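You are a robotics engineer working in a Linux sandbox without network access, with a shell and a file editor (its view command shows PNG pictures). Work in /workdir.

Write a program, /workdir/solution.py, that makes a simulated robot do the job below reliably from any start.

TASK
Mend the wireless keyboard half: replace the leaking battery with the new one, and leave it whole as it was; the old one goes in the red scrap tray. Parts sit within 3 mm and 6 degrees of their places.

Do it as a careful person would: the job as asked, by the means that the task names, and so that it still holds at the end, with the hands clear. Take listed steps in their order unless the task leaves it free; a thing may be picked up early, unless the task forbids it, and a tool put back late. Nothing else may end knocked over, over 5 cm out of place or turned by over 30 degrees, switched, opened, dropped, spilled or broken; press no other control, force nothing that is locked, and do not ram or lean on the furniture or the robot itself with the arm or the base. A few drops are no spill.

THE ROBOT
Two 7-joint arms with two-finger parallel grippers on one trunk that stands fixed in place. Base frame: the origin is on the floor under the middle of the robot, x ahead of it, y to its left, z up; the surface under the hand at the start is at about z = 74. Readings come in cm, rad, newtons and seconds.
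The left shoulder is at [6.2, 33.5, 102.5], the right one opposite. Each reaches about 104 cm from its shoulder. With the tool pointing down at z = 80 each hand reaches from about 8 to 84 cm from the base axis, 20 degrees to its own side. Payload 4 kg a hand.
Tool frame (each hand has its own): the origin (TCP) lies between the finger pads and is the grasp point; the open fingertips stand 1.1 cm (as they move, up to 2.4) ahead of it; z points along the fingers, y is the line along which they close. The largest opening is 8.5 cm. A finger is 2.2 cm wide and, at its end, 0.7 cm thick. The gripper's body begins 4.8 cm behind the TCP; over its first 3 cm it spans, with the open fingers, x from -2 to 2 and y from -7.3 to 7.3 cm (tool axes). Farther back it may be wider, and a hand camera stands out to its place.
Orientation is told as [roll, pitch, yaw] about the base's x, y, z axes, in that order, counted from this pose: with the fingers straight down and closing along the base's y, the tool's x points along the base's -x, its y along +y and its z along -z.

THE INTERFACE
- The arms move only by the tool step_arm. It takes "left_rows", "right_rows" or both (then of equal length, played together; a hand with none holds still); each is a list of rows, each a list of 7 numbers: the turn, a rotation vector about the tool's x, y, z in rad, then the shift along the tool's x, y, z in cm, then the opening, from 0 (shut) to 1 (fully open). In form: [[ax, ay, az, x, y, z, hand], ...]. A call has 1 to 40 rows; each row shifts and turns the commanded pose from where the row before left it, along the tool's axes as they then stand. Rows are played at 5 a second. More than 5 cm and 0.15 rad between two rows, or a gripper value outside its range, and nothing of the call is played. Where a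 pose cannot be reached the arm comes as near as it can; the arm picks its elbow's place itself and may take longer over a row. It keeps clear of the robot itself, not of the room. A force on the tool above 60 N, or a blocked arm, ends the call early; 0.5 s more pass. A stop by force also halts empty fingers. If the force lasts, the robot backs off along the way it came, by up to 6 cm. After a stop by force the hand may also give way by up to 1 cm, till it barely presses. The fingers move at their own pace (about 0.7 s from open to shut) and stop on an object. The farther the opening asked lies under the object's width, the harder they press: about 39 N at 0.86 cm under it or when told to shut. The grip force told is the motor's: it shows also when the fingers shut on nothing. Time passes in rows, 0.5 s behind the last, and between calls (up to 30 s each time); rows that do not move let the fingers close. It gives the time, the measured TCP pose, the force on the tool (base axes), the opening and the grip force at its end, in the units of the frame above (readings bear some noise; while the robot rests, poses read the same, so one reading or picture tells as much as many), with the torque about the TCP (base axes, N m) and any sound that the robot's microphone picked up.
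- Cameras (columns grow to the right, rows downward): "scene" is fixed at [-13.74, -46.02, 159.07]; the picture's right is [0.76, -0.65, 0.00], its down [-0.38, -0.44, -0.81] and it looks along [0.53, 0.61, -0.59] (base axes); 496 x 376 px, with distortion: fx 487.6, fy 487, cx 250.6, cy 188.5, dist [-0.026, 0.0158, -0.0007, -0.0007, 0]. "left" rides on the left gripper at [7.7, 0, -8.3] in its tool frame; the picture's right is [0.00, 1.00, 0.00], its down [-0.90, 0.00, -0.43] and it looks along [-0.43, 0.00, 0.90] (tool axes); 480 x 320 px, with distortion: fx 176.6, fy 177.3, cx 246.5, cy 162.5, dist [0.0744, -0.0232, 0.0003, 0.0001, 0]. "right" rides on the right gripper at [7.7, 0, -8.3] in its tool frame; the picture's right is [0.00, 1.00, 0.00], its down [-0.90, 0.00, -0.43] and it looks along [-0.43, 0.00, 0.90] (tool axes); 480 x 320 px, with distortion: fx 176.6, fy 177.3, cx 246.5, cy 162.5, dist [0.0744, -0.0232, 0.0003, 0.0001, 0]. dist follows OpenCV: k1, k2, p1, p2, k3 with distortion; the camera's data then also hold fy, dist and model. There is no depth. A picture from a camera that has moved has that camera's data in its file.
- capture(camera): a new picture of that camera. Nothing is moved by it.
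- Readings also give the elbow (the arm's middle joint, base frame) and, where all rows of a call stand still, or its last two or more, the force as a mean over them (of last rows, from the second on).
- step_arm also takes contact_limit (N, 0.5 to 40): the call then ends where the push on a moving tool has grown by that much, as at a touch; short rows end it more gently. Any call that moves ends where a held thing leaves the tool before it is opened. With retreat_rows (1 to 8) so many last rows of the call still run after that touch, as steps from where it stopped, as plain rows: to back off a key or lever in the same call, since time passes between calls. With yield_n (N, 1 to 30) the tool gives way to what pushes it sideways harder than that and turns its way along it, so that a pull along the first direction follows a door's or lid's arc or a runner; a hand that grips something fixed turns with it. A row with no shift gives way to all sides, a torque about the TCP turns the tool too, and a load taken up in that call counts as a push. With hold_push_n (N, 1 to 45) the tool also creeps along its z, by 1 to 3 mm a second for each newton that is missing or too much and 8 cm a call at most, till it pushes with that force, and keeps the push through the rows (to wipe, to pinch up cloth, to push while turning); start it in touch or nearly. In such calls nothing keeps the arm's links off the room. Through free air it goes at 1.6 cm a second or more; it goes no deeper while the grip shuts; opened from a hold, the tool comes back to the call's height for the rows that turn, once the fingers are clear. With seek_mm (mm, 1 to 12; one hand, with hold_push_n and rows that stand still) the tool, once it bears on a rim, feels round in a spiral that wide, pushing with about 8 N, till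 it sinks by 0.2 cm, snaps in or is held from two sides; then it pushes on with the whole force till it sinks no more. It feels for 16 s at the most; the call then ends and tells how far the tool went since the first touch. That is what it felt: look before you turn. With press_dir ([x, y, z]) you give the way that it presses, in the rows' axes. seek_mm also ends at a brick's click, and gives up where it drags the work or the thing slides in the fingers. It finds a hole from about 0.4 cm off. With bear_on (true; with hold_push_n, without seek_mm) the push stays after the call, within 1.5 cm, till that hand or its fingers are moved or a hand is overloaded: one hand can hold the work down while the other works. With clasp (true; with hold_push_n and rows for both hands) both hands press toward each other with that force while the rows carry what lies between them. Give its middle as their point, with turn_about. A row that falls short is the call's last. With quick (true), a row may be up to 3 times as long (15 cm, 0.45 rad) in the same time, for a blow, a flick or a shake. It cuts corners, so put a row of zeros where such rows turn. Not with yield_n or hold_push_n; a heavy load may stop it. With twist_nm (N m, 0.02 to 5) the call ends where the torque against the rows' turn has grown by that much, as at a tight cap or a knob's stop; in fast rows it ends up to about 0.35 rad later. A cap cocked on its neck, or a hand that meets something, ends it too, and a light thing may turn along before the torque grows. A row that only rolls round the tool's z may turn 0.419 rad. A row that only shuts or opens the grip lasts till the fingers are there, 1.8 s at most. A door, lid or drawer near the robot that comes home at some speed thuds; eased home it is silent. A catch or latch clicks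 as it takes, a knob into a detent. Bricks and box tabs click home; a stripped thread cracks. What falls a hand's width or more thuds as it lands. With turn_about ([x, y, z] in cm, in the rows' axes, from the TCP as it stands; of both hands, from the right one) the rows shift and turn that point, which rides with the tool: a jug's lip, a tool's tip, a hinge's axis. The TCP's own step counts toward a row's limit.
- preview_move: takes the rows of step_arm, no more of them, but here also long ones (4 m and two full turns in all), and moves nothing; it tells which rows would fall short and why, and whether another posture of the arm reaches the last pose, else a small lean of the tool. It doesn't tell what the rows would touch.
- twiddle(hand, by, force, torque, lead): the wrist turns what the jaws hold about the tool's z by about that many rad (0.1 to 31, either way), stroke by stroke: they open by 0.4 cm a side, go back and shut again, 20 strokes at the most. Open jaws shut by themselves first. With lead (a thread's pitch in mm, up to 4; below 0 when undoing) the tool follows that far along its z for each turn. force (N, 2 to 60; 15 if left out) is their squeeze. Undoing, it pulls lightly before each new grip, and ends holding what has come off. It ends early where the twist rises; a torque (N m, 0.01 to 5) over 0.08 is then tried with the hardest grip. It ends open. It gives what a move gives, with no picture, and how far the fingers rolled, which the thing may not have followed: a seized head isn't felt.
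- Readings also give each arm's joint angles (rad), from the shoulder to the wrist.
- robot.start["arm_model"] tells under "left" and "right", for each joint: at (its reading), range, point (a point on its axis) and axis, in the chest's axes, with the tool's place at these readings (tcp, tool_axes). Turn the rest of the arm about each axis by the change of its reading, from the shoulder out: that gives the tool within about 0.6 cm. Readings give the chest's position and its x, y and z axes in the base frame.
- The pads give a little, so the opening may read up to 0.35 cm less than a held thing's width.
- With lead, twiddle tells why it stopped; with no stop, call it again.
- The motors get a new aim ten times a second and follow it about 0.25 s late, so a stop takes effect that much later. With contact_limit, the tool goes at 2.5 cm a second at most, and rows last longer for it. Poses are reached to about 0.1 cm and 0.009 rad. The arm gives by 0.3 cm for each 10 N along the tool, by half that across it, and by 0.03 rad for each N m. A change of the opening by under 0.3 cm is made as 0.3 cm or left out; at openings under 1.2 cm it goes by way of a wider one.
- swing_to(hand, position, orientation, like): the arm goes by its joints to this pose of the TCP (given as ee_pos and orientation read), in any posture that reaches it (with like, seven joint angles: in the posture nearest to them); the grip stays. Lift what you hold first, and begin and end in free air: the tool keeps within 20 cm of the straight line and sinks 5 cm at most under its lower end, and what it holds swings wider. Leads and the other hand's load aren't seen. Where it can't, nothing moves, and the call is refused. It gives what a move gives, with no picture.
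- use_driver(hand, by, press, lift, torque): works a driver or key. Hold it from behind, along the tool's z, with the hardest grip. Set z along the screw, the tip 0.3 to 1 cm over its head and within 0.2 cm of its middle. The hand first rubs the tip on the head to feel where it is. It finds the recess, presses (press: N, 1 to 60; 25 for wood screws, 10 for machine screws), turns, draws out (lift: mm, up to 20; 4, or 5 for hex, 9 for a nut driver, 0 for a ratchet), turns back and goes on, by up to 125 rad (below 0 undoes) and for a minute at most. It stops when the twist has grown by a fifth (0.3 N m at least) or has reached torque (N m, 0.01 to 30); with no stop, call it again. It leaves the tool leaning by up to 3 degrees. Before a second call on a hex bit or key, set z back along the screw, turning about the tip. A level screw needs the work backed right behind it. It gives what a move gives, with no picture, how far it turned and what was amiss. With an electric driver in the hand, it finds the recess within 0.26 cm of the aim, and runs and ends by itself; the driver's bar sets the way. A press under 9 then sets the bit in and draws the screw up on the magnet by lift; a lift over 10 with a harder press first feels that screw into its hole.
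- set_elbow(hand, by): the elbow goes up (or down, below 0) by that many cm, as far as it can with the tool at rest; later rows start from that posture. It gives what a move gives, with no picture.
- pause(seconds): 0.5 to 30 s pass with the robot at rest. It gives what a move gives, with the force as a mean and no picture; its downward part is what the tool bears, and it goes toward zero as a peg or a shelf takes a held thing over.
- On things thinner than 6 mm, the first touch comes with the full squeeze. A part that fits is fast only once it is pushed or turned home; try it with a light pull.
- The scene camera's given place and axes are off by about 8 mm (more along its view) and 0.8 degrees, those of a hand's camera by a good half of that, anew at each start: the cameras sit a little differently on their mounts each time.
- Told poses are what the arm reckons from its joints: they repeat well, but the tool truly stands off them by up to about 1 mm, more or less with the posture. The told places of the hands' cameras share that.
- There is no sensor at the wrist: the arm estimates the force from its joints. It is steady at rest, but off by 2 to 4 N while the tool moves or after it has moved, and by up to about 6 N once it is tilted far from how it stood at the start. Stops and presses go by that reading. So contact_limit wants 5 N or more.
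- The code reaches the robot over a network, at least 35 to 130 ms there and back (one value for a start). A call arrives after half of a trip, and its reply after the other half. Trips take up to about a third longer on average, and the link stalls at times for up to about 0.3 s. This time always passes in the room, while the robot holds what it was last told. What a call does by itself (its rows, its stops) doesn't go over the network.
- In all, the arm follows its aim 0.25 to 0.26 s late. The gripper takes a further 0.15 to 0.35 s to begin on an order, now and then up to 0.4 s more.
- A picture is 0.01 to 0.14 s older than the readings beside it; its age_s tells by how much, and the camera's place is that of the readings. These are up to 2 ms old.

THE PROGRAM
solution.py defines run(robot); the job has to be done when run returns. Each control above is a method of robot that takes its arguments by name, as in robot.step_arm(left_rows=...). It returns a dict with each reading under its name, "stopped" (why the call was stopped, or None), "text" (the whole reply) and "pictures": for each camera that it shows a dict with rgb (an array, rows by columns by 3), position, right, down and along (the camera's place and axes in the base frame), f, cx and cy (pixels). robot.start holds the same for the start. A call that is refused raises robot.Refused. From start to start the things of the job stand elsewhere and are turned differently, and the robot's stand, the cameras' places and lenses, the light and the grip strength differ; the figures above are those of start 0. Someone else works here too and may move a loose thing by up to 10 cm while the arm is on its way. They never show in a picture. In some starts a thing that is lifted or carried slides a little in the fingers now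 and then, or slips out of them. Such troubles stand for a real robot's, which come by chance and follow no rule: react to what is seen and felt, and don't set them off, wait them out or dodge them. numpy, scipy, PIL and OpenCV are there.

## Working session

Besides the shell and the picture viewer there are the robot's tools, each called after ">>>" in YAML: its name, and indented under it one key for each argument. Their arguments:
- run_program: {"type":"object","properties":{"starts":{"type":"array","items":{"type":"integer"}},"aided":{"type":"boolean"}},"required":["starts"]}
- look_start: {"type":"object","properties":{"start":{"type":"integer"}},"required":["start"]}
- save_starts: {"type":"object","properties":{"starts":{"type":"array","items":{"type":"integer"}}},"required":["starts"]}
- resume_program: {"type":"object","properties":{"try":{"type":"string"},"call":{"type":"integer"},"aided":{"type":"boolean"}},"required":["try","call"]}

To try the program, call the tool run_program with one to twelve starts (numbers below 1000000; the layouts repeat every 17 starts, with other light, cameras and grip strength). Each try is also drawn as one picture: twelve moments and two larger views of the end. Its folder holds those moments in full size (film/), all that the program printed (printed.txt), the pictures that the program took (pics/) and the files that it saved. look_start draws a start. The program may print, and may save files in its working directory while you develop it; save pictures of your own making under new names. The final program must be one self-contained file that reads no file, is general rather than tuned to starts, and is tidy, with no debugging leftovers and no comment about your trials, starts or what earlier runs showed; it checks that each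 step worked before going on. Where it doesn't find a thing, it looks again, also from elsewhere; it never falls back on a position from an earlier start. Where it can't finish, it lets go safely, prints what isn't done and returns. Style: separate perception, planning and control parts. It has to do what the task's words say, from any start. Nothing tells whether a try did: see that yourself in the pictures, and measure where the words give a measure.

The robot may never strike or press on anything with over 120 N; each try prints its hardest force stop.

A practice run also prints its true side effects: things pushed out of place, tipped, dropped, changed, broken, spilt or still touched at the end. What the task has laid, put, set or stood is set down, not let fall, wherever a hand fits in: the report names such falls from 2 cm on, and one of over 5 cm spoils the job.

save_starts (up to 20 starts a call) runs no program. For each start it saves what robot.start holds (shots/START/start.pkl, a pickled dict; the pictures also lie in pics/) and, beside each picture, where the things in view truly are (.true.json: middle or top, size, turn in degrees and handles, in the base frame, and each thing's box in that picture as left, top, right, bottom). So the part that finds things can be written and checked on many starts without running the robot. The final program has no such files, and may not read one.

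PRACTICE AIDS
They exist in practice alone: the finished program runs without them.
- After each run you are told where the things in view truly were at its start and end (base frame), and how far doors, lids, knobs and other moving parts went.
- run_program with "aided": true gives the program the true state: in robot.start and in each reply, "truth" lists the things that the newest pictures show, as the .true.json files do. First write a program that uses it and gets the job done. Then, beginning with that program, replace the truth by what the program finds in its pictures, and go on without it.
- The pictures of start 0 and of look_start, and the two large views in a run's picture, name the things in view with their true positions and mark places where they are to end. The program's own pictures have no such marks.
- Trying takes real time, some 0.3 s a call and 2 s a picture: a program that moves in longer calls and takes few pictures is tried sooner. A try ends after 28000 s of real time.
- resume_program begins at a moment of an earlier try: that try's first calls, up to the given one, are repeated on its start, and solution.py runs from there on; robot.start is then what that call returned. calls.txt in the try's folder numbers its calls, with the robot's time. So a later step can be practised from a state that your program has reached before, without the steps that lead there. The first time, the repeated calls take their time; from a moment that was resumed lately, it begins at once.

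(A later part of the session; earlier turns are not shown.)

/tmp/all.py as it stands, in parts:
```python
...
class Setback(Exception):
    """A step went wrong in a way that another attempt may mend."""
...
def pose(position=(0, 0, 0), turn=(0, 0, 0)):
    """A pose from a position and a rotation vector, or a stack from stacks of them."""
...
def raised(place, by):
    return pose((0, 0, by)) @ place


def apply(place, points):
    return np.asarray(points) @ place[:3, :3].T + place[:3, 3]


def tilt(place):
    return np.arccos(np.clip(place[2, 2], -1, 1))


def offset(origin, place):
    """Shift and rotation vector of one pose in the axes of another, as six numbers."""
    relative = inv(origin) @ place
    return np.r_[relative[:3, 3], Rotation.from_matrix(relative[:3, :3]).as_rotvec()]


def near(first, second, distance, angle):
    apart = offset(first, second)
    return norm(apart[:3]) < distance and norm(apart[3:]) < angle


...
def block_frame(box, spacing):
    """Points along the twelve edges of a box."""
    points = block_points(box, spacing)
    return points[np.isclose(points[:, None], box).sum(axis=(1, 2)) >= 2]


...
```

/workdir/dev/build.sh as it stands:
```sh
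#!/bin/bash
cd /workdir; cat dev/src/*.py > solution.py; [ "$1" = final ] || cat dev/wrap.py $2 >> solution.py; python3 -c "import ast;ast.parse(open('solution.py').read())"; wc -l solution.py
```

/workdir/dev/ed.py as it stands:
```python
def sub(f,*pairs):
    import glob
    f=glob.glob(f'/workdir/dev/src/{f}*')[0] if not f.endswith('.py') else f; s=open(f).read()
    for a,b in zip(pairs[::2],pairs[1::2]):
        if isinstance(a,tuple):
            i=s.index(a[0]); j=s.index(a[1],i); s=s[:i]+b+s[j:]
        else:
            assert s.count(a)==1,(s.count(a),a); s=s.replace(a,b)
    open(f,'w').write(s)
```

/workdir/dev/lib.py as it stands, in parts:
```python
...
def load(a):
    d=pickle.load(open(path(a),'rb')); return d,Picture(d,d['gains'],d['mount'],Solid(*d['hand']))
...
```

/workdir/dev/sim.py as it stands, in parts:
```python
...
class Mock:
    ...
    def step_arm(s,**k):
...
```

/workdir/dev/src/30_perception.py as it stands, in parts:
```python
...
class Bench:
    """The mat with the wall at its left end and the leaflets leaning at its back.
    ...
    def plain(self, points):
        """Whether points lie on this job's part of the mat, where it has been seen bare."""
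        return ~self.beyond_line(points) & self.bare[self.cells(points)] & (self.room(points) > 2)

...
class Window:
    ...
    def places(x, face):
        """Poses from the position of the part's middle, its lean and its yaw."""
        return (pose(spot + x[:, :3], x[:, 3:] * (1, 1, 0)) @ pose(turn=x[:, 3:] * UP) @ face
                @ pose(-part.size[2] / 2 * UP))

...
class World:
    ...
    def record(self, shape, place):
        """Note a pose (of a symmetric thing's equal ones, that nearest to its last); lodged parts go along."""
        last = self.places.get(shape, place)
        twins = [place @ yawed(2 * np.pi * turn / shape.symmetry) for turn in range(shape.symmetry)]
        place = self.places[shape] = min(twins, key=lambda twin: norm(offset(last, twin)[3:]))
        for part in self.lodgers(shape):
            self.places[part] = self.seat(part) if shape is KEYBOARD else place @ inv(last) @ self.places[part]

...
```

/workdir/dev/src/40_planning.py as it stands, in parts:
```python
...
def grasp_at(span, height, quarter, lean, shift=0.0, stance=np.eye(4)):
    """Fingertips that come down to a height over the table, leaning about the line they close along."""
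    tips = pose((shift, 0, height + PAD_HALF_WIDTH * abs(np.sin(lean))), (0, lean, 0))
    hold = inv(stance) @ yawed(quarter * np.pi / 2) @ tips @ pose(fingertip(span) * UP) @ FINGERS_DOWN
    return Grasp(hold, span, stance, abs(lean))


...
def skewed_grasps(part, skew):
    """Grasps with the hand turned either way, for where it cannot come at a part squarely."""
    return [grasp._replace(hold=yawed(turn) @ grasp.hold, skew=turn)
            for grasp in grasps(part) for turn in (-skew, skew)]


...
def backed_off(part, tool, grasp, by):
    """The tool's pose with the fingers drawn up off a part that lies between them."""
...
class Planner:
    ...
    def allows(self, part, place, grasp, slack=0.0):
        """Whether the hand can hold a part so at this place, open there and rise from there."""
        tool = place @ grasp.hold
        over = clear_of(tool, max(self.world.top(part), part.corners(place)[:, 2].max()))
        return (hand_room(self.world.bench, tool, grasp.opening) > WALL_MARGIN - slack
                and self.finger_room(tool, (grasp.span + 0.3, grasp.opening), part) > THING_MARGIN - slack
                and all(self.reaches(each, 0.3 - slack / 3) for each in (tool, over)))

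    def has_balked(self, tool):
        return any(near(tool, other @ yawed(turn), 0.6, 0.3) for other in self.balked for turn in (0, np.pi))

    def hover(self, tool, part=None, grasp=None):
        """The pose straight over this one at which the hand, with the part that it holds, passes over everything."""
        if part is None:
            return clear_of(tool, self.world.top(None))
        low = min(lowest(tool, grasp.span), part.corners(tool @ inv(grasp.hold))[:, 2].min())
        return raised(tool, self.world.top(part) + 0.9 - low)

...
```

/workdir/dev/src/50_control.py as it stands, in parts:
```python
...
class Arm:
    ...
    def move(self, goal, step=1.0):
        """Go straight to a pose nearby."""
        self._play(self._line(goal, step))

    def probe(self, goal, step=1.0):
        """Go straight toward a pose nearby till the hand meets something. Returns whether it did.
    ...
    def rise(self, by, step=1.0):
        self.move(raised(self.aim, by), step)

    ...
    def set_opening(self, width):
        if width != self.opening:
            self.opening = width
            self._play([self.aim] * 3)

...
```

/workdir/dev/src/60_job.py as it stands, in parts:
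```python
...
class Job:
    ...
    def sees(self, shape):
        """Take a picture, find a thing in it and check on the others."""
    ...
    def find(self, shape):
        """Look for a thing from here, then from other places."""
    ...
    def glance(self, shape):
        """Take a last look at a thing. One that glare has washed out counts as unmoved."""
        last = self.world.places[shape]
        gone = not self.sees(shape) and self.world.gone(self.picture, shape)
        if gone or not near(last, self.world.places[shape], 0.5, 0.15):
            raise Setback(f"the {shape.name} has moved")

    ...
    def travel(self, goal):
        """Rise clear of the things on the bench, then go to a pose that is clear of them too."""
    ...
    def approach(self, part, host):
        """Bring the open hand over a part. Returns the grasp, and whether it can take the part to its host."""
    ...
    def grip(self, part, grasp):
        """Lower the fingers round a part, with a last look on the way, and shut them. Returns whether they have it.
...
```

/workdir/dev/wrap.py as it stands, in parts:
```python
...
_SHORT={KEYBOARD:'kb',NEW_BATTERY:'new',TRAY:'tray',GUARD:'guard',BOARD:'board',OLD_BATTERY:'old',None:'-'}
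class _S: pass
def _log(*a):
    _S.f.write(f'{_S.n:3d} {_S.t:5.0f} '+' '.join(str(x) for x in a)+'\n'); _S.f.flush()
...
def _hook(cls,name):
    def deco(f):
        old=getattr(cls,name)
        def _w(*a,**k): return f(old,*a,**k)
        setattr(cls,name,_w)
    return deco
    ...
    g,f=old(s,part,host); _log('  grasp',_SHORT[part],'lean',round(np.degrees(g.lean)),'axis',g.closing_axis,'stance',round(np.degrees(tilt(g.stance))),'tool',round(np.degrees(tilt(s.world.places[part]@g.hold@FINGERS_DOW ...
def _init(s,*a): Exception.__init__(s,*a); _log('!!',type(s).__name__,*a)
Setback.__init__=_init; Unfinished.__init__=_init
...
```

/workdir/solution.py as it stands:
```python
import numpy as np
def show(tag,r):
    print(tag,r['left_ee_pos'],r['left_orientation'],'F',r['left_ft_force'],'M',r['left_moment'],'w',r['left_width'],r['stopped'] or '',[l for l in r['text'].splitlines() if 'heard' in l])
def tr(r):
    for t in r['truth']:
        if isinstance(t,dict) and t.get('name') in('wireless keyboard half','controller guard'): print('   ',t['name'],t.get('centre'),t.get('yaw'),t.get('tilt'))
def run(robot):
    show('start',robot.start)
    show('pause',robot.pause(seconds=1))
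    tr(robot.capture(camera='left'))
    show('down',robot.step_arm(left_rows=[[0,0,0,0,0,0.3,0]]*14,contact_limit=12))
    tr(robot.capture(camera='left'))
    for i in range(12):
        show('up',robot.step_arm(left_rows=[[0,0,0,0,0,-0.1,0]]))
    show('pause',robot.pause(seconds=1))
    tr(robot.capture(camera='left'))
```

>>> resume_program:
  try: "039_start3016"
  call: 36
  aided: true

```text
start 3016: the program ran to its end; ended at 98 s after 18 calls; force stops 0; side effects: wh guard is still touched; picture: runs/042_start3016/film.png
truly, at the start (base frame, cm): wireless keyboard half middle [37.6, 24.4, 75.5], turned -91.0 degrees; new battery middle [48.5, 31.8, 74.5], turned 107.0 degrees; controller guard middle [37.6, 18.8, 77.1], turned -91.0 degrees; red scrap tray top [45.0, 5.0, 74.4], turned -90.0 degrees; red scrap tray middle [45.0, 5.0, 75.2], turned -90.0 degrees; macro pad board middle [36.8, -17.0, 76.4], turned -89.0 degrees; four-key switch plate middle [46.2, -17.0, 75.7], turned -91.0 degrees; board rest middle [41.5, -17.0, 74.7], turned -90.0 degrees; battery leaflet middle [63.7, 22.5, 87.3], turned -90.0 degrees
truly, at the end (base frame, cm): wireless keyboard half middle [37.7, 24.4, 76.7], turned -91.0 degrees; new battery middle [48.5, 31.8, 74.5], turned 107.0 degrees; controller guard middle [37.7, 18.8, 78.3], turned -91.0 degrees; red scrap tray top [45.0, 5.0, 74.4], turned -90.0 degrees; red scrap tray middle [45.0, 5.0, 75.2], turned -90.0 degrees; macro pad leaflet middle [63.7, -35.5, 87.3], turned -90.0 degrees; battery leaflet middle [63.7, 22.5, 87.3], turned -90.0 degrees; macro pad base middle [45.0, -37.5, 75.7], turned -90.0 degrees; four-key switch plate middle [46.2, -17.0, 75.7], turned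 -91.0 degrees; macro pad board middle [36.8, -17.0, 76.4], turned -89.0 degrees; board rest middle [41.5, -17.0, 74.7], turned -90.0 degrees
start [37.51, 18.8, 82.02] [0.007, -0.002, 3.127] F [0.9, 1.4, -11.8] M [-1.0, 0.04, -0.14] w 4.59  []
pause [37.51, 18.8, 82.02] [0.007, -0.002, 3.127] F [0.8, 1.3, -11.8] M [-0.97, 0.04, -0.16] w 4.59  []
    wireless keyboard half [37.7, 24.4, 78.6] -91.0 1
    controller guard [37.6, 18.8, 80.2] -91.0 1
down [37.54, 18.7, 78.89] [-0.004, 0.002, 3.129] F [-0.1, 1.3, -10.9] M [-0.87, -0.36, -0.05] w 4.59 stopped in row 13 (left hand): the force on the tool changed by as much as was asked; the commanded pose now lies on the row's line, as far along as the tool got []
    wireless keyboard half [37.7, 24.2, 75.6] -91.0 0
    controller guard [37.6, 18.6, 77.1] -91.0 0
up [37.52, 18.77, 79.01] [0.005, 0.0, 3.129] F [0.5, 1.2, -11.6] M [-0.85, -0.12, -0.09] w 4.59  []
up [37.51, 18.87, 79.14] [0.005, 0.0, 3.129] F [0.8, 0.9, -11.7] M [-0.85, 0.01, -0.16] w 4.59  []
up [37.52, 18.82, 79.15] [0.005, 0.0, 3.129] F [0.7, 1.2, -11.6] M [-0.87, -0.02, -0.18] w 4.59  []
up [37.54, 18.75, 79.33] [0.003, 0.0, 3.129] F [0.7, 1.3, -11.4] M [-0.88, -0.02, -0.21] w 4.59  []
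up [37.52, 18.85, 79.46] [0.005, 0.0, 3.129] F [0.8, 1.3, -11.4] M [-0.92, 0.02, -0.18] w 4.59  []
up [37.53, 18.8, 79.47] [0.003, 0.0, 3.129] F [0.7, 1.3, -11.2] M [-0.87, -0.01, -0.18] w 4.59  []
up [37.5, 18.77, 79.63] [0.005, 0.0, 3.129] F [0.4, 1.3, -11.1] M [-0.95, -0.04, -0.22] w 4.59  []
up [37.53, 18.77, 79.78] [0.005, 0.0, 3.129] F [0.9, 1.1, -11.0] M [-0.91, -0.01, -0.24] w 4.59  []
up [37.54, 18.76, 79.87] [0.003, 0.0, 3.129] F [0.5, 1.3, -11.0] M [-0.86, -0.03, -0.18] w 4.59  []
up [37.49, 18.79, 79.99] [0.003, 0.0, 3.129] F [0.6, 1.2, -10.9] M [-0.85, -0.03, -0.19] w 4.59  []
up [37.5, 18.8, 79.98] [0.005, 0.0, 3.129] F [0.6, 1.2, -10.9] M [-0.87, -0.03, -0.2] w 4.59  []
up [37.55, 18.8, 80.09] [0.005, 0.0, 3.129] F [0.7, 0.8, -10.8] M [-0.82, 0.02, -0.1] w 4.59  []
pause [37.55, 18.8, 80.09] [0.005, 0.0, 3.129] F [0.7, 0.8, -10.8] M [-0.83, 0.01, -0.11] w 4.59  []
    wireless keyboard half [37.7, 24.4, 76.7] -91.0 1
    controller guard [37.7, 18.8, 78.3] -91.0 1
```

```bash
cd /workdir && cat > dev/xhead.py <<'E'
import numpy as np
def show(tag,r):
    print(tag,r['left_ee_pos'],r['left_orientation'][:2],'F',r['left_ft_force'],'M',r['left_moment'],'w',r['left_width'],(r['stopped'] or '')[:18],[l for l in r['text'].splitlines() if 'heard' in l] or '')
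    return r
def tr(r):
    print('   ',[(t['name'][:14],t.get('centre'),t.get('yaw'),t.get('tilt')) for t in r['truth'] if isinstance(t,dict) and t.get('name') in('wireless keyboard half','controller guard')])
E
cat dev/xhead.py - > solution.py <<'E'
def run(robot):
    show('up',robot.step_arm(left_rows=[[0,0,0,0,0,-0.46,0]]*7))
    tr(robot.capture(camera='left'))
E
```

```text
(no output)
```

>>> resume_program:
  try: "039_start3016"
  call: 35
  aided: true

```text
start 3016: the program ran to its end; ended at 81 s after 2 calls; force stops 0; side effects: wh guard is still touched; picture: runs/043_start3016/film.png
truly, at the start (base frame, cm): wireless keyboard half middle [37.6, 24.4, 75.5], turned -91.0 degrees; new battery middle [48.5, 31.8, 74.5], turned 107.0 degrees; controller guard middle [37.6, 18.8, 77.1], turned -91.0 degrees; red scrap tray top [45.0, 5.0, 74.4], turned -90.0 degrees; red scrap tray middle [45.0, 5.0, 75.2], turned -90.0 degrees; macro pad board middle [36.8, -17.0, 76.4], turned -89.0 degrees; four-key switch plate middle [46.2, -17.0, 75.7], turned -91.0 degrees; board rest middle [41.5, -17.0, 74.7], turned -90.0 degrees; battery leaflet middle [63.7, 22.5, 87.3], turned -90.0 degrees
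truly, at the end (base frame, cm): wireless keyboard half middle [37.7, 24.3, 78.7], turned -91.0 degrees; new battery middle [48.5, 31.8, 74.5], turned 107.0 degrees; controller guard middle [37.7, 18.7, 80.3], turned -91.0 degrees; red scrap tray top [45.0, 5.0, 74.4], turned -90.0 degrees; red scrap tray middle [45.0, 5.0, 75.2], turned -90.0 degrees; macro pad leaflet middle [63.7, -35.5, 87.3], turned -90.0 degrees; battery leaflet middle [63.7, 22.5, 87.3], turned -90.0 degrees; macro pad base middle [45.0, -37.5, 75.7], turned -90.0 degrees; four-key switch plate middle [46.2, -17.0, 75.7], turned -91.0 degrees; macro pad board middle [36.8, -17.0, 76.4], turned -89.0 degrees; board rest middle [41.5, -17.0, 74.7], turned -90.0 degrees
up [37.49, 18.77, 82.07] [0.016, 0.0] F [0.9, 1.8, -12.3] M [-1.02, -0.01, -0.17] w 4.59  
    [('wireless keybo', [37.7, 24.3, 78.7], -91.0, 1), ('controller gua', [37.7, 18.7, 80.3], -91.0, 1)]
```

```bash
cd /workdir && ls runs/039_start3018/pics/*.png | tail -3; tail -14 runs/039_start3018/calls.txt | tr '\n' ';'; python3 - <<'E'
import cv2,glob,numpy as np
fs=sorted(glob.glob('/workdir/runs/039_start3018/pics/*.png'))[-2:]+sorted(glob.glob('/workdir/runs/039_start3018/film/*.png'))[-1:]
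cv2.imwrite('/workdir/dev/m.png',np.hstack([cv2.resize(cv2.imread(f),(480,320)) for f in fs]))
E
cat dev/inject2.py; cat dev/sim.py
```

```text
runs/039_start3018/pics/091_left.png
runs/039_start3018/pics/098_left.png
runs/039_start3018/pics/104_left.png
72 135.4 s step_arm;73 135.4 s capture;74 137.5 s step_arm;75 141.4 s step_arm;76 142.8 s step_arm;77 144.6 s step_arm;78 145.5 s step_arm;79 145.5 s capture;80 147.3 s step_arm;81 149.0 s step_arm;82 150.6 s step_arm;83 152.0 s step_arm;84 152.0 s capture;85 180.3 s step_arm;
_S.forced=False
@_hook(Planner,'grasp')
def _sk(old,s,part,host):
    if part is NEW_BATTERY and not _S.forced:
        P=s.world.places[part]; k=int(abs(s.chain.tool[0,3])*1000)
        lean=np.radians([0,12,35,45][k%4]); ax=(k//4)%2
        c=[g for g in skewed_grasps(part,0.45) if s.allows(part,P,g)]
        g=min(c,key=lambda g:abs(g.lean-lean)+(g.closing_axis!=ax)+0.01*s.roll_to(P@g.hold)); _log('!! forced',g.skew,np.degrees(g.lean),g.closing_axis); return g,False
    return old(s,part,host)
@_hook(Job,'pick')
def _pk2(old,s,part,host):
    try: old(s,part,host)
    finally: _S.forced=_S.forced or part is NEW_BATTERY
_run3=run
def run(robot):
    _S.forced=False; _run3(robot)
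# planning-only simulator: perfect sight, kinematic arm, a mover
exec(open('/workdir/dev/lib.py').read())
from multiprocessing import Pool
import traceback
NM={'wireless keyboard half':KEYBOARD,'new battery':NEW_BATTERY,'red scrap tray':TRAY}
class Mock:
    Refused=KeyError
    def __init__(s,d): s.start=d; s.r=dict(d); s.ch={h:Chain(d,h) for h in('left','right')}; s.room=99; s.lee=9; s.J=None; s.n=0; s.gap=9
    def set(s,h,q,T=None):
        T=s.ch[h].forward(q)[0] if T is None else T; s.r[h+'_joint angles']=q; s.r[h+'_ee_pos']=T[:3,3]; s.r[h+'_orientation']=Rotation.from_matrix((T@FINGERS_DOWN)[:3,:3]).as_euler('xyz'); return s.r
    def step_arm(s,**k):
        h='left' if 'left_rows' in k else 'right'; J=s.J; s.r['text']=''; s.r['stopped']=None; s.n+=1
        if h!=J.arm.hand: return s.r
        q=np.array(s.r[h+'_joint angles']); T=J.arm.aim
        for r in k[h+'_rows']:
            assert norm(r[:3])<.1501 and norm(r[3:6])<5.001,r
            T0=T; T=T@pose(r[3:6],r[:3]); q2=s.ch[h].posture(T,q)
            if q2 is None: s.lee=-9; continue
            if abs(q2-q).max()>1.2: s.lee=min(s.lee,-5)
            q=q2; s.lee=min(s.lee,s.ch[h].leeway(q)); s.room=min(s.room,hand_room(J.world.bench,T,round(J.arm.width,1)))
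            w=r[6]*8.5
            if w==0:
                if not s.held:
                    p=min(PARTS,key=lambda p:norm(apply(s.true[p],(0,0,p.grip))-apply(T,(0,0,2.3)))+9*(p is not J.cur)); s.held=p; s.hold=inv(T)@s.true[p]
                w=s.held.size[np.argmax(abs(s.hold[1,:3]))]; P=T@s.hold; seat=s.true[KEYBOARD]@pose((5.6,0,s.held.seat))
                inkb=norm((P-seat)[:2,3])<.3; fl=seat[2,3] if inkb else 74.4 if norm((P-s.true[TRAY])[:2,3])<2 else 74
                lo=s.held.corners(P)[:,2].min()
                if lo<fl-.01 and r[5]>0:
                    T=raised(T,fl-lo); s.r['stopped']='touch'; s.r['text']='heard snap'*int(inkb)
                s.true[s.held]=T@s.hold
            else: s.held=None
            s.r[h+'_width']=w
            if s.r['stopped']: break
        return s.set(h,q,T)
    def set_elbow(s,**k): return s.r
    def swing_to(s,hand,like,**k): return s.set(hand,np.array(like))
def trial(a):
    st,seed=a; rng=np.random.default_rng([st,seed]); d=pickle.load(open(f'/workdir/shots/{st}/start.pkl','rb')); M=Mock(d); J=M.J=Job(M); M.held=None; M.true={}; other={}; ev=[]
    for f in glob.glob(f'/workdir/shots/{st}/pics/*true.json'):
        for t in json.load(open(f))['things']:
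            if 'centre' in t and t['name'] in NM: M.true[NM[t['name']]]=tp(t)
            elif 'centre' in t and 'leaflet' not in t['name'] and 'controller' not in t['name']: other[t['name']]=t
    if len(M.true)<3: return f'{a} no truth'
    W=J.world; b=W.bench
    for p in W.lodgers(KEYBOARD): M.true[p]=M.true[KEYBOARD]@pose((5.6,0,p.seat))
    b.depth=28.5; L=apply(inv(b.frame),b.grid); m=(L[...,0]>0)&(L[...,0]<b.depth)&(L[...,1]<0)&(L[...,1]>-75)
    for t in other.values(): m&=~(abs(apply(inv(tp(t)),b.grid)[...,:2])<np.array(t['size'][:2])/2+1).all(-1)
    b.seen=m*MAT
    for k in (KEYBOARD,TRAY,NEW_BATTERY): W.record(k,M.true[k])
    mover=[None,NEW_BATTERY,NEW_BATTERY,GUARD,BOARD,NEW_BATTERY,TRAY,KEYBOARD][seed%8]; done=[]
    def sees(shape):
        if shape is mover and shape and not done and (J.host is not None or shape is KEYBOARD):
            done.append(1)
            for i in range(100):
                an=rng.uniform(0,7); P=pose(rng.uniform(5,10)*np.array([np.cos(an),np.sin(an),0]))@M.true[shape]@yawed(rng.uniform(-.4,.4))
                pts=apply(P,block_points(block(-shape.size[0]/2,shape.size[0]/2,-shape.size[1]/2,shape.size[1]/2,0,0),1))
                if J.planner.free_radius(shape,pts).min()>1.5 or shape is KEYBOARD and apply(inv(b.frame),pts)[:,0].min()>0 and b.room(pts).min()>1 and min(norm(pts-M.true[k][:3,3],axis=1).min() for k in(TRAY,NEW_BATTERY))>6:
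                    M.true[shape]=P; ev.append(f'moved {shape.name[:5]} {apply(inv(b.frame),P[:3,3])[:2].round()} r{norm((P[:3,3]-J.arm.chain.shoulder)[:2]):.0f}'); break
            for p in W.lodgers(KEYBOARD): M.true[p]=M.true[KEYBOARD]@pose((5.6,0,p.seat))
        for k,v in M.true.items(): W.record(k,v)
        J.picture=None; return True
    J.sees=sees; W.locate=lambda *a,**k:True
    def ft(part):
        W.tumbled.add(part); mid,vs=next(J.planner.rounds(part))
        if len(vs)<4: ev.append(f'{len(vs)} views')
        for v in vs: J.travel(v)
        sees(None)
        if W.lies_in(part,None): W.tumbled.discard(part)
    J.find_tumbled=ft; put0=J.put; victim=[PARTS[seed%4]] if seed>=100 else []
    if victim: mover=None
    def put(host):
        if J.held in victim:
            p=victim.pop(); tn=np.pi/2*np.array([(0,1,0),(0,-1,0),(0,2,0),(0,2,0),(1,0,0)][rng.integers(5)]); S=p.turned(tn); S=raised(S,-p.corners(S)[:,2].min())
            while 1:
                P=pose(W.levelled(W.seat(p))[:3,3]+(*rng.uniform(-12,12,2),0),rng.uniform(0,7)*UP)@S
                pts=apply(P,block_points(block(-p.size[0]/2,p.size[0]/2,-p.size[1]/2,p.size[1]/2,0,p.size[2]),.7)); pts[:,2]=75
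                if 0.05<W.gap(pts,p).min() and b.bare[b.cells(pts)].all(): break
            M.true[p]=P; M.held=None; J.arm.load=0; J.arm.opening=1; ev.append(f'drop {p.name[:5]} {np.degrees(tilt(S)):.0f} gap {W.gap(pts,p).min():.1f}'); raise Dropped('x')
        return put0(host)
    J.put=put
    g0=J.planner.grasp
    def g(p,h):
        r,f=g0(p,h); J.skew=r.skew; e=f's{r.skew}'*bool(r.skew)+f'{p.name[:3]}:{np.degrees(tilt(W.places[p]@r.hold@FINGERS_DOWN)):.0f}/{np.degrees(r.lean):.0f}{"xyz"[r.closing_axis]}>{np.degrees(tilt(r.stance)):.0f}'+'n'*(r.gap<.5)
        if (r.lean or not r.across or (h and not f) or p in W.tumbled) and ev[-1:]!=[e]: ev.append(e)
        return r,f
    J.planner.grasp=g
    t=time.process_time(); res='ok'; c0=J.carry
    def carry(h):
        try: return c0(h)
        except Setback as e: raise Unfinished(e)
    J.carry=carry
    try:
        J.come_out()
        for v in J.planner.calibration_views(): J.travel(v)
        for _,p,h in STEPS: J.cur=p; J.host=h; J.bring(p,h)
    except (Unfinished,Setback) as e: res=f'FAIL {e}'
    except Exception: res='CRASH '+repr(traceback.format_exc()[-160:])
    return f'{st}.{seed} {res} room {M.room:.1f} lee {M.lee:.2f} n {M.n} {time.process_time()-t:.0f}s {" ".join(ev)}'
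if __name__=='__main__':
    cv2.setNumThreads(1)
    for r in Pool(2).imap(trial,[(s,k) for s in eval(sys.argv[1]) for k in eval(sys.argv[2])]): print(r,flush=True)
```

View /workdir/dev/m.png

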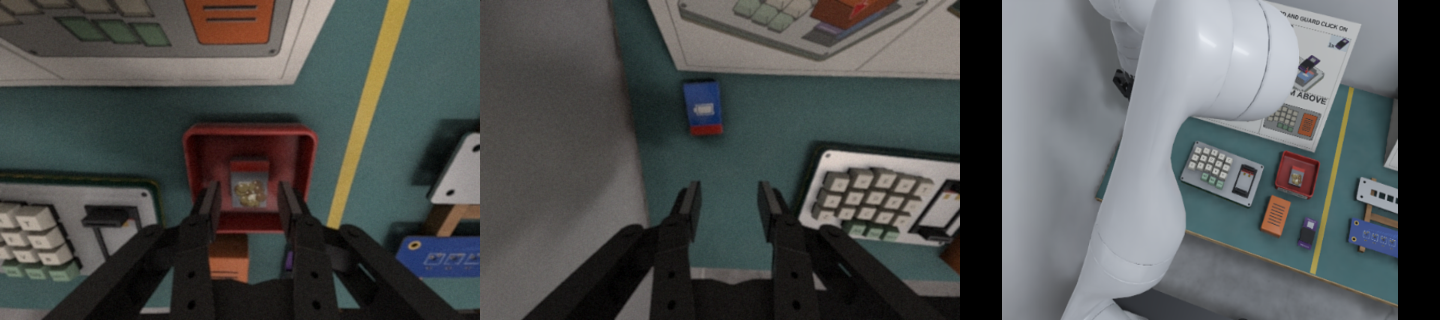

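```bash
cd /workdir/dev && python3 - <<'E'
from ed import sub
sub('10','''class Dropped(Setback):''','''class Cramped(Setback):
    """The fingers have no room round a part."""


class Dropped(Setback):''')
sub('40','''SKEWS = (0.15, 0.3, 0.45)
''','',
'''    skew: float = 0.0        # a grasp that comes askew is good only for sliding the part on the mat
''','',
'''self.span + 2 * self.gap + 3.2 * abs(self.skew)''','''self.span + 2 * self.gap''',
('def grasps(part):','@functools.cache\ndef makeshift'),
'''def centring(lean):
    """The shift that brings the low edge of leaning fingertips back to the middle of a part."""
    return np.clip(-2 * lean, -0.7, 0.7)


@functools.cache
def grasps(part):
    """Grasps at the middle of an upright part, the least leaning first."""
    return [grasp_at(part.size[1 - quarter % 2], part.grip, quarter, lean, centring(lean))
            for lean in LEANS for quarter in range(4)]


def touches(part):
    """Ways to set the shut fingertips on top of an upright part from any side, the least leaning first."""
    return [grasp_at(0.0, part.size[2], quarter, lean, centring(lean))
            for lean in LEANS for quarter in np.arange(24) / 6]


''',
('def drawn_out','def resting_pose'),'',
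'''            for candidates in (finals, grasps(part), *(skewed_grasps(part, skew) for skew in SKEWS)):
                if part in self.world.hosts:
                    candidates = [grasp for grasp in candidates if grasp.across and not grasp.skew]
''','''            for candidates in (finals, grasps(part)):
                if part in self.world.hosts:
                    candidates = [grasp for grasp in candidates if grasp.across]
''',
'''                    return best, any(best is grasp for grasp in finals)
''','''                    return best, any(best is grasp for grasp in finals)
            if part not in self.world.hosts and self.drag(part):
                raise Cramped(f"there is no room round the {part.name}")
''',
'''    def press(self, part):
        """How to set''','''    def drag(self, part):
        """Where to set the shut fingertips on a part and the shift that gives it room for a grip, or None."""
        place, bench = self.world.places[part], self.world.bench
        rim = apply(place, block_frame(part.boxes[0], 0.7) * (1, 1, 0) + UP)

        def clear(shift):
            swept = rim + np.linspace(0, 1, 8)[:, None, None] * shift
            room = np.minimum(self.world.gap(swept, part), bench.room(swept)).min(axis=1)
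            return room.min() > min(room[0], 0.5) - 0.1 and np.mean(bench.plain(swept[-1])) > 0.5

        def grip_lean(shift):
            usable = (grasp for grasp in grasps(part) if self.allows(part, pose(shift) @ place, grasp, -0.15))
            return next((grasp.lean for grasp in usable), np.inf)

        tools = (place @ touch.hold for touch in touches(part) if self.allows(part, place, touch))
        tools = list(itertools.islice((tool for tool in tools if not self.has_balked(tool)), 12))
        ways = pose(turn=np.radians(np.arange(0, 360, 30))[:, None] * UP)[:, :3, 0]
        costs = [(grip_lean(length * way) + 0.1 * length, length * way)
                 for length in (3, 6) for way in ways if tools and clear(length * way)]
        cost, shift = min(costs, key=lambda entry: entry[0], default=(np.inf, None))
        return (min(tools, key=self.roll_to), shift) if cost < np.inf else None

    def press(self, part):
        """How to set''')
sub('50','''CLICK_FORCE = 32.0 ''','''HANGING_FORCE = 7.0      # a pull above this means that the keyboard hangs on the held part
CLICK_FORCE = 32.0 ''',
'''    def push_home(self''','''    def pull_free(self, unloaded):
        """Pull a clipped part up a little harder each time till it pops. Returns whether it came free.

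        If its base comes up with it, that is set down again.
        """
        start = self.aim
        for _ in range(5):
            if self.clicked:
                self.rise(0.12)
        self.move(raised(start, 0.8))
        free = (unloaded - self.force)[2] < HANGING_FORCE
        if not free:
            self.move(start, step=0.15)
        return free

    def push_home(self''')
sub('60',('    def grip(self','    def carry'),'''    def grip(self, part, grasp):
        """Lower the fingers round a part, with a last look on the way, and shut them. Returns whether they have it."""
        arm, world = self.arm, self.world
        if arm.probe(backed_off(part, world.places[part] @ grasp.hold, grasp, 0.5)):
            return False
        self.glance(world.hosts.get(part, part))
        goal = world.places[part] @ grasp.hold
        if arm.probe(goal, step=0.3) and not near(arm.tool, goal, 0.25, 0.1):
            return False
        arm.set_opening(0.0)
        return abs(arm.width - grasp.span) < 0.45

    def pick(self, part, host):
        """Grip a part, unclip it if need be and lift it clear."""
        arm, world, planner = self.arm, self.world, self.planner
        grasp, final = self.approach(part, host)
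        unloaded = arm.force
        clipped = arm.clicked = part.clicks and part in world.hosts
        if not self.grip(part, grasp):
            planner.balked.append(world.places[part] @ grasp.hold)
            if arm.width < grasp.span / 2:
                world.hosts.pop(part, None)
            arm.set_opening(grasp.opening)
            raise Setback(f"the fingers could not get hold of the {part.name}")
        taken = grasp._replace(hold=inv(world.places[part]) @ arm.tool)
        if clipped and not arm.pull_free(unloaded):
            arm.set_opening(grasp.opening)
            raise Setback(f"the {part.name} does not come off the keyboard")
        self.held, self.final, arm.load = part, final, grasp.span
        self.grasp = self.taken = taken
        world.hosts.pop(part, None)
        arm.rise(max((planner.hover(arm.tool, part, self.grasp) - arm.tool)[2, 3], 1.0), step=0.5)
        self.sees(None)

    def drag_out(self, part):
        """Slide a part that leaves the fingers no room over the mat, under the shut fingertips."""
        arm, planner = self.arm, self.planner
        touch, shift = planner.drag(part)
        planner.balked.append(touch)
        self.travel(planner.hover(arm.aim))
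        arm.set_opening(0.0)
        self.travel(planner.hover(touch))
        if not arm.probe(raised(touch, 0.8)) and arm.probe(raised(touch, -0.4), step=0.15):
            arm.rise(-0.2)
            arm.move(pose(shift) @ arm.aim, step=0.3)
            self.world.record(part, pose(shift) @ self.world.places[part])
        self.travel(planner.hover(pose(shift) @ touch))
        arm.set_opening(part.size[0] + 2 * FINGER_GAP)
        self.find(part)

''',
'''        for _ in range(5):
            grasp, final = planner.grasp(part, host)
''','''        for _ in range(5):
            try:
                grasp, final = planner.grasp(part, host)
            except Cramped:
                self.drag_out(part)
                continue
''')
E
cat > inject2.py <<'E'
# force one drag of each loose part
_S.forced=set()
@_hook(Planner,'grasp')
def _sk(old,s,part,host):
    if part not in s.world.hosts and part not in _S.forced and part not in s.world.tumbled and s.drag(part):
        _S.forced.add(part); raise Cramped('forced')
    return old(s,part,host)
_touches=touches
def touches(part):
    k=int(abs(_S.job.arm.chain.tool[0,3])*1000)+PARTS.index(part); lean=np.radians([0,24,35,45,55][k%5])
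    return sorted(_touches(part),key=lambda g:abs(g.lean-lean))
_run3=run
def run(robot):
    _S.forced=set(); _run3(robot)
E
python3 - <<'E'
from ed import sub
sub('wrap.py','def _init(s,*a)','''@_hook(Job,'drag_out')
def _dr(old,s,part):
    t=_time.process_time(); tool,sh=s.planner.drag(part); t=_time.process_time()-t; P=s.world.places[part]; old(s,part); Q=s.world.places[part]
    _log('!! DRAG',_SHORT[part],'lean',round(np.degrees(tilt(tool@FINGERS_DOWN))),'asked',sh[:2],'got',(Q-P)[:2,3],'turn',np.degrees(offset(P,Q)[3:]).round(),f'{t:.1f}s')
def _init(s,*a)''')
E
./build.sh
```

```text
2014 solution.py
```

>>> run_program:
  starts: [3018]
  aided: true

```text
start 3018: the program ran to its end; ended at 277 s after 195 calls; force stops 0; side effects: none; picture: runs/044_start3018/film.png
truly, at the start (base frame, cm): wireless keyboard half middle [44.7, 26.9, 75.5], turned -93.0 degrees; new battery middle [48.2, 44.5, 74.5], turned 92.0 degrees; controller guard middle [44.4, 21.3, 77.1], turned -93.0 degrees; red scrap tray top [50.0, 10.0, 74.4], turned -90.0 degrees; macro pad board middle [41.8, -12.0, 76.4], turned -89.0 degrees; board rest middle [46.5, -12.0, 74.7], turned -90.0 degrees; red scrap tray middle [50.0, 10.0, 75.2], turned -90.0 degrees; four-key switch plate middle [51.2, -12.0, 75.7], turned -91.0 degrees; battery leaflet middle [66.3, 28.4, 87.3], turned -89.0 degrees; macro pad base middle [50.0, -32.5, 75.7], turned -90.0 degrees
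truly, at the end (base frame, cm): wireless keyboard half middle [44.7, 26.9, 75.5], turned -93.0 degrees; controller guard middle [44.5, 21.3, 77.1], turned -93.0 degrees; leaking battery middle [50.0, 10.0, 74.9], turned -90.0 degrees; red scrap tray top [50.0, 10.0, 74.4], turned -90.0 degrees; red scrap tray middle [50.0, 10.0, 75.2], turned -90.0 degrees; battery leaflet middle [66.3, 28.4, 87.3], turned -89.0 degrees; macro pad leaflet middle [68.7, -30.5, 87.3], turned -90.0 degrees; macro pad base middle [50.0, -32.5, 75.7], turned -90.0 degrees; four-key switch plate middle [51.2, -12.0, 75.7], turned -91.0 degrees; board rest middle [46.5, -12.0, 74.7], turned -90.0 degrees; macro pad board middle [41.8, -12.0, 76.4], turned -89.0 degrees
The battery is replaced and the keyboard is whole.
```

```bash
cd /workdir/dev && grep -E "pull_free|drag_out|!!|grasp |heard" ../runs/044_start3018/log.txt | sed 's/  */ /g; s/step_arm //; s/q5,7 \[[^]]*\]//' | cut -c1-170
```

```text
 21 57 grasp guard lean 0 axis 0 stance 0 tool 0 gap 0.65 final False
 32 78 pull_free/rise/move [44.55, 21.15, 78.92] 177 F [-0.1, 1.4, 1.3] w 4.64  ['heard: pop']
 33 78 !! MOVED guard [44.5, 21.3, 77.2] -93.0 -> [44.5, 21.2, 77.9] -93.0 0
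 33 79 pick/pull_free/move [44.57, 21.09, 79.58] 177 F [1.3, -0.8, 0.2] w 4.64  
 43 94 grasp board lean 0 axis 0 stance 0 tool 0 gap 0.65 final False
 52 105 pull_free/rise/move [44.54, 21.18, 79.36] 177 F [2.2, -0.6, 0.0] w 2.99  
 53 106 pull_free/rise/move [44.56, 21.17, 79.55] 177 F [2.2, -1.9, 0.9] w 2.99  ['heard: pop']
 54 106 !! MOVED board [44.5, 21.3, 77.5] -93.0 -> [44.4, 21.3, 78.0] -93.0 1
 54 107 pick/pull_free/move [44.54, 21.21, 80.08] 177 F [-0.5, -0.8, -0.8] w 2.99  
 65 122 grasp old lean 0 axis 0 stance 0 tool 0 gap 0.65 final True
 84 148 grasp new lean 0 axis 0 stance 0 tool 0 gap 0.65 final True
 90 154 !! MOVED new [48.2, 44.5, 74.5] 92.0 -> [52.3, 40.4, 74.5] 83.0 0
 91 157 !! Setback the new battery has moved
 91 157 grasp new lean 0 axis 0 stance 0 tool 0 gap 0.65 final True
128 201 grasp board lean 0 axis 0 stance 0 tool 0 gap 0.65 final True
160 238 insert/push_home/move [44.54, 21.21, 79.24] 177 F [-3.2, -0.7, 11.9] w 2.99  ['heard: snap']
164 242 grasp guard lean 0 axis 0 stance 0 tool 0 gap 0.65 final True
190 272 insert/push_home/move [44.58, 21.19, 78.8] 177 F [-2.3, -0.4, 16.9] w 4.64  ['heard: snap']
```

```bash
cd /workdir/dev && python3 - <<'E'
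import pickle,glob,numpy as np
d=pickle.load(open('../runs/044_start3018/p084.pkl','rb'))
open('res3018.py','w').write(f'''
def _ready(s):
    _S.job=s; a,w=s.arm,s.world; a.mount=np.array({d['mount'].tolist()}); a.gains=np.float32({d['gains'].tolist()})
    w.hosts={{OLD_BATTERY:TRAY}}
    L={d['level']}
    for sh,x,y,z,t in ((KEYBOARD,44.75,26.9,0,-93),(TRAY,50,10,0,-90),(GUARD,39,12.4,0,-93),(BOARD,38.1,4.5,0,-93),(OLD_BATTERY,49.7,10,.4,-90),(NEW_BATTERY,48.2,44.5,0,92)): w.places[sh]=pose((x,y,L+z),np.radians(t)*UP)
    s.find(NEW_BATTERY)
Job.get_ready=_ready
def _fl(robot):
    b=Bench.__new__(Bench); b.level={d['level']}; b.frame=np.array({d['frame'].tolist()}); b.depth={d['depth']}
    b.grid=np.stack(np.meshgrid(np.arange(5,125,.4),np.arange(-95,95,.4),[b.level],indexing="ij"),axis=-1)[:,:,0]
    L=apply(inv(b.frame),b.grid); b.seen=MAT*((L[...,0]>0)&(L[...,0]<b.depth)&(L[...,1]<0)&(L[...,1]>-57)); return b
Job.first_look=staticmethod(_fl)
STEPS=STEPS[3:]
_run4=run
def run(robot):
    robot.start['pictures'].setdefault('right',robot.start['pictures']['left'])
    _run4(robot)
''')
E
./build.sh x dev/res3018.py
```

```text
2032 solution.py
```

>>> resume_program:
  try: "039_start3018"
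  call: 84
  aided: true

```text
start 3018: the program ran to its end; ended at 356 s after 101 calls; force stops 0; side effects: none; picture: runs/045_start3018/film.png
truly, at the start (base frame, cm): wireless keyboard half middle [44.7, 26.9, 75.5], turned -93.0 degrees; new battery middle [48.2, 44.5, 74.5], turned 92.0 degrees; controller guard middle [44.4, 21.3, 77.1], turned -93.0 degrees; red scrap tray top [50.0, 10.0, 74.4], turned -90.0 degrees; macro pad board middle [41.8, -12.0, 76.4], turned -89.0 degrees; board rest middle [46.5, -12.0, 74.7], turned -90.0 degrees; red scrap tray middle [50.0, 10.0, 75.2], turned -90.0 degrees; four-key switch plate middle [51.2, -12.0, 75.7], turned -91.0 degrees; battery leaflet middle [66.3, 28.4, 87.3], turned -89.0 degrees; macro pad base middle [50.0, -32.5, 75.7], turned -90.0 degrees
truly, at the end (base frame, cm): wireless keyboard half middle [44.7, 26.9, 75.5], turned -93.0 degrees; new battery middle [53.2, 46.7, 74.5], turned 96.0 degrees; controller board middle [38.1, 4.5, 74.7], turned -93.0 degrees; controller guard middle [39.0, 12.4, 75.4], turned -93.0 degrees; macro pad leaflet middle [68.7, -30.5, 87.3], turned -90.0 degrees; macro pad base middle [50.0, -32.5, 75.7], turned -90.0 degrees; battery leaflet middle [66.3, 28.4, 87.3], turned -89.0 degrees; four-key switch plate middle [51.2, -12.0, 75.7], turned -91.0 degrees; red scrap tray middle [50.0, 10.0, 75.2], turned -90.0 degrees; board rest middle [46.5, -12.0, 74.7], turned -90.0 degrees; macro pad board middle [41.8, -12.0, 76.4], turned -89.0 degrees
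Stopped: there is no room to grip the new battery. Not done: put the new battery in; click the controller board back on; click the guard back on.
```

```bash
cd /workdir/dev && cat ../runs/045_start3018/log.txt | grep -vE "travel/follow" | sed 's/  */ /g; s/step_arm //; s/q5,7 \[[^]]*\]//' | cut -c1-150 | uniq -f2 | head -60
```

```text
 1 0 see new err [-0.3 -0.12 -0.01 0. -0. -0.5 ] tilt 0 1.2s
 1 0 STEP new kb
 1 0 !! Cramped there is no room round the new battery
 2 159 approach/drag_out/set_opening [48.28, 44.16, 82.36] -176 F [0.1, -1.0, -0.6] w 0.0  
 7 168 approach/drag_out/probe [53.26, 45.64, 78.35] 83 F [0.4, -1.8, 0.3] w 0.0  
 8 170 approach/drag_out/probe [53.27, 45.59, 77.5] 83 F [0.0, -2.3, 2.7] w 0.0  stopped in row 9 (left hand): the force on the tool changed by as muc
 9 171 approach/drag_out/probe [53.26, 45.6, 77.49] 83 F [-0.1, -2.4, 1.5] w 0.0  stopped in row 3 (left hand): the force on the tool changed by as mu
 10 172 drag_out/rise/move [53.27, 45.6, 77.49] 83 F [-0.7, -2.7, 5.8] w 0.0  
 11 172 !! MOVED new [53.2, 46.9, 74.5] 98.0 -> [52.9, 46.6, 75.6] 100.0 24
 11 175 approach/drag_out/move [50.8, 44.0, 77.56] 83 F [1.9, -2.7, 6.9] w 0.0  
 12 175 !! MOVED new [52.9, 46.6, 75.6] 100.0 -> [53.2, 46.8, 74.5] 96.0 0
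 12 176 travel/rise/move [50.61, 44.09, 82.2] 82 F [1.5, -1.1, 0.7] w 0.0  
 14 179 approach/drag_out/set_opening [50.71, 44.1, 82.37] 82 F [-0.1, -2.2, 1.1] w 4.31  
 15 179 see new err [-0.19 -0.12 -0.01 0. 0. 0.82] tilt 0 1.0s
 15 179 !! DRAG new lean 45 asked [-2.6 -1.5] got [-0.03 0.01] turn [ 0. 0. -1.] 1.3s
 15 179 !! Cramped there is no room round the new battery
 16 185 approach/drag_out/set_opening [50.71, 44.1, 82.37] 82 F [-0.1, -2.3, 1.0] w 0.0  
 21 193 approach/drag_out/probe [53.33, 46.57, 80.88] 127 F [-0.7, -1.8, -0.1] w 0.0  stopped in row 3 (left hand): the force on the tool changed by a
 22 197 approach/drag_out/probe [53.42, 46.59, 78.45] 127 F [1.0, -2.2, 0.8] w 0.0  
 23 200 approach/drag_out/probe [53.4, 46.53, 77.61] 127 F [-1.0, -0.9, 1.8] w 0.0  stopped in row 9 (left hand): the force on the tool changed by as 
 24 201 approach/drag_out/probe [53.43, 46.5, 77.61] 127 F [0.3, 0.2, 2.2] w 0.0  stopped in row 3 (left hand): the force on the tool changed by as mu
 25 202 drag_out/rise/move [53.42, 46.5, 77.61] 127 F [-0.9, -0.1, 6.3] w 0.0  
 26 205 approach/drag_out/move [50.96, 45.04, 77.55] 127 F [3.1, -0.3, 4.6] w 0.0  
 27 206 travel/rise/move [50.84, 44.95, 82.37] 127 F [0.8, -3.2, -0.6] w 0.0  
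 29 209 approach/drag_out/set_opening [50.78, 45.09, 82.52] 127 F [-0.4, -1.8, -1.0] w 4.36  
 30 209 see new err [-0.26 -0.13 -0.01 0. 0. 0.19] tilt 0 1.0s
 30 209 !! DRAG new lean 12 asked [-2.6 -1.5] got [ 0.02 -0.07] turn [-0. 0. -1.] 1.3s
 30 209 !! Cramped there is no room round the new battery
 31 215 approach/drag_out/set_opening [50.78, 45.09, 82.52] 127 F [-0.4, -1.8, -1.1] w 0.0  
 34 220 approach/drag_out/probe [53.31, 46.37, 78.45] 96 F [-1.2, -3.3, -0.1] w 0.0  
 35 222 approach/drag_out/probe [53.38, 46.31, 77.67] 96 F [-1.3, -3.2, 0.7] w 0.0  stopped in row 8 (left hand): the force on the tool changed by as 
 36 224 approach/drag_out/probe [53.38, 46.29, 77.67] 96 F [-1.2, -3.9, 0.6] w 0.0  stopped in row 3 (left hand): the force on the tool changed by as 
 37 224 drag_out/rise/move [53.38, 46.31, 77.67] 96 F [-2.2, -3.9, 4.2] w 0.0  
 38 224 !! MOVED new [53.2, 46.8, 74.5] 96.0 -> [52.9, 46.5, 75.5] 98.0 21
 38 227 approach/drag_out/move [50.91, 44.77, 77.74] 96 F [-0.1, -1.8, 5.8] w 0.0  
 39 227 !! MOVED new [52.9, 46.5, 75.5] 98.0 -> [53.2, 46.7, 74.5] 96.0 0
 39 228 travel/rise/move [50.89, 44.83, 82.37] 96 F [-1.2, -3.2, -0.2] w 0.0  
 41 231 approach/drag_out/set_opening [50.77, 44.8, 82.59] 96 F [-0.8, -2.2, 0.2] w 4.31  
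 42 231 see new err [-0.23 -0.09 -0.01 0. 0. 0.04] tilt 0 0.8s
 42 231 !! DRAG new lean 24 asked [-2.6 -1.5] got [-0.04 -0.07] turn [ 0. 0. -0.] 1.0s
 42 231 !! Cramped there is no room round the new battery
 43 237 approach/drag_out/set_opening [50.77, 44.8, 82.59] 96 F [-0.9, -2.2, 0.1] w 0.0  
 48 245 approach/drag_out/probe [53.31, 46.37, 78.43] 81 F [1.1, -0.9, 1.0] w 0.0  
 49 247 approach/drag_out/probe [53.29, 46.38, 77.62] 81 F [0.6, -1.2, 1.5] w 0.0  stopped in row 8 (left hand): the force on the tool changed by as m
 50 248 approach/drag_out/probe [53.29, 46.37, 77.62] 81 F [0.5, -1.9, 0.9] w 0.0  stopped in row 3 (left hand): the force on the tool changed by as m
 51 249 drag_out/rise/move [53.29, 46.37, 77.62] 81 F [-0.5, -2.2, 4.5] w 0.0  
 52 252 approach/drag_out/move [50.68, 44.79, 77.44] 81 F [0.3, -1.1, 1.8] w 0.0  
 53 254 travel/rise/move [50.72, 44.84, 82.49] 81 F [-0.4, -2.2, 2.3] w 0.0  
 55 256 approach/drag_out/set_opening [50.72, 44.93, 82.5] 81 F [-0.1, -3.0, 2.0] w 4.31  
 56 256 see new err [-0.25 -0.11 -0.01 0. 0. 0.08] tilt 0 1.1s
 56 256 !! DRAG new lean 12 asked [-2.6 -1.5] got [ 0.02 -0.02] turn [ 0. -0. 0.] 1.2s
 56 256 !! Cramped there is no room round the new battery
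 57 263 approach/drag_out/set_opening [50.72, 44.93, 82.5] 81 F [-0.1, -3.0, 1.9] w 0.0  
 74 289 approach/drag_out/probe [53.55, 46.31, 78.47] -39 F [1.7, -0.7, 2.9] w 0.0  
 75 291 approach/drag_out/probe [53.53, 46.32, 77.68] -39 F [-0.9, -3.0, 2.0] w 0.0  stopped in row 8 (left hand): the force on the tool changed by as
 76 292 approach/drag_out/probe [53.51, 46.33, 77.68] -39 F [-0.3, -2.7, 2.4] w 0.0  stopped in row 3 (left hand): the force on the tool changed by as
 77 293 drag_out/rise/move [53.54, 46.31, 77.67] -39 F [-1.3, -3.2, 6.3] w 0.0  
 78 296 approach/drag_out/move [51.02, 44.88, 77.68] -39 F [0.2, -0.5, 4.9] w 0.0  
 79 297 travel/rise/move [50.92, 44.8, 82.4] -39 F [-0.1, -2.0, -0.9] w 0.0  
 81 300 approach/drag_out/set_opening [51.03, 44.79, 82.66] -39 F [-0.9, -1.3, 0.1] w 4.31  
```

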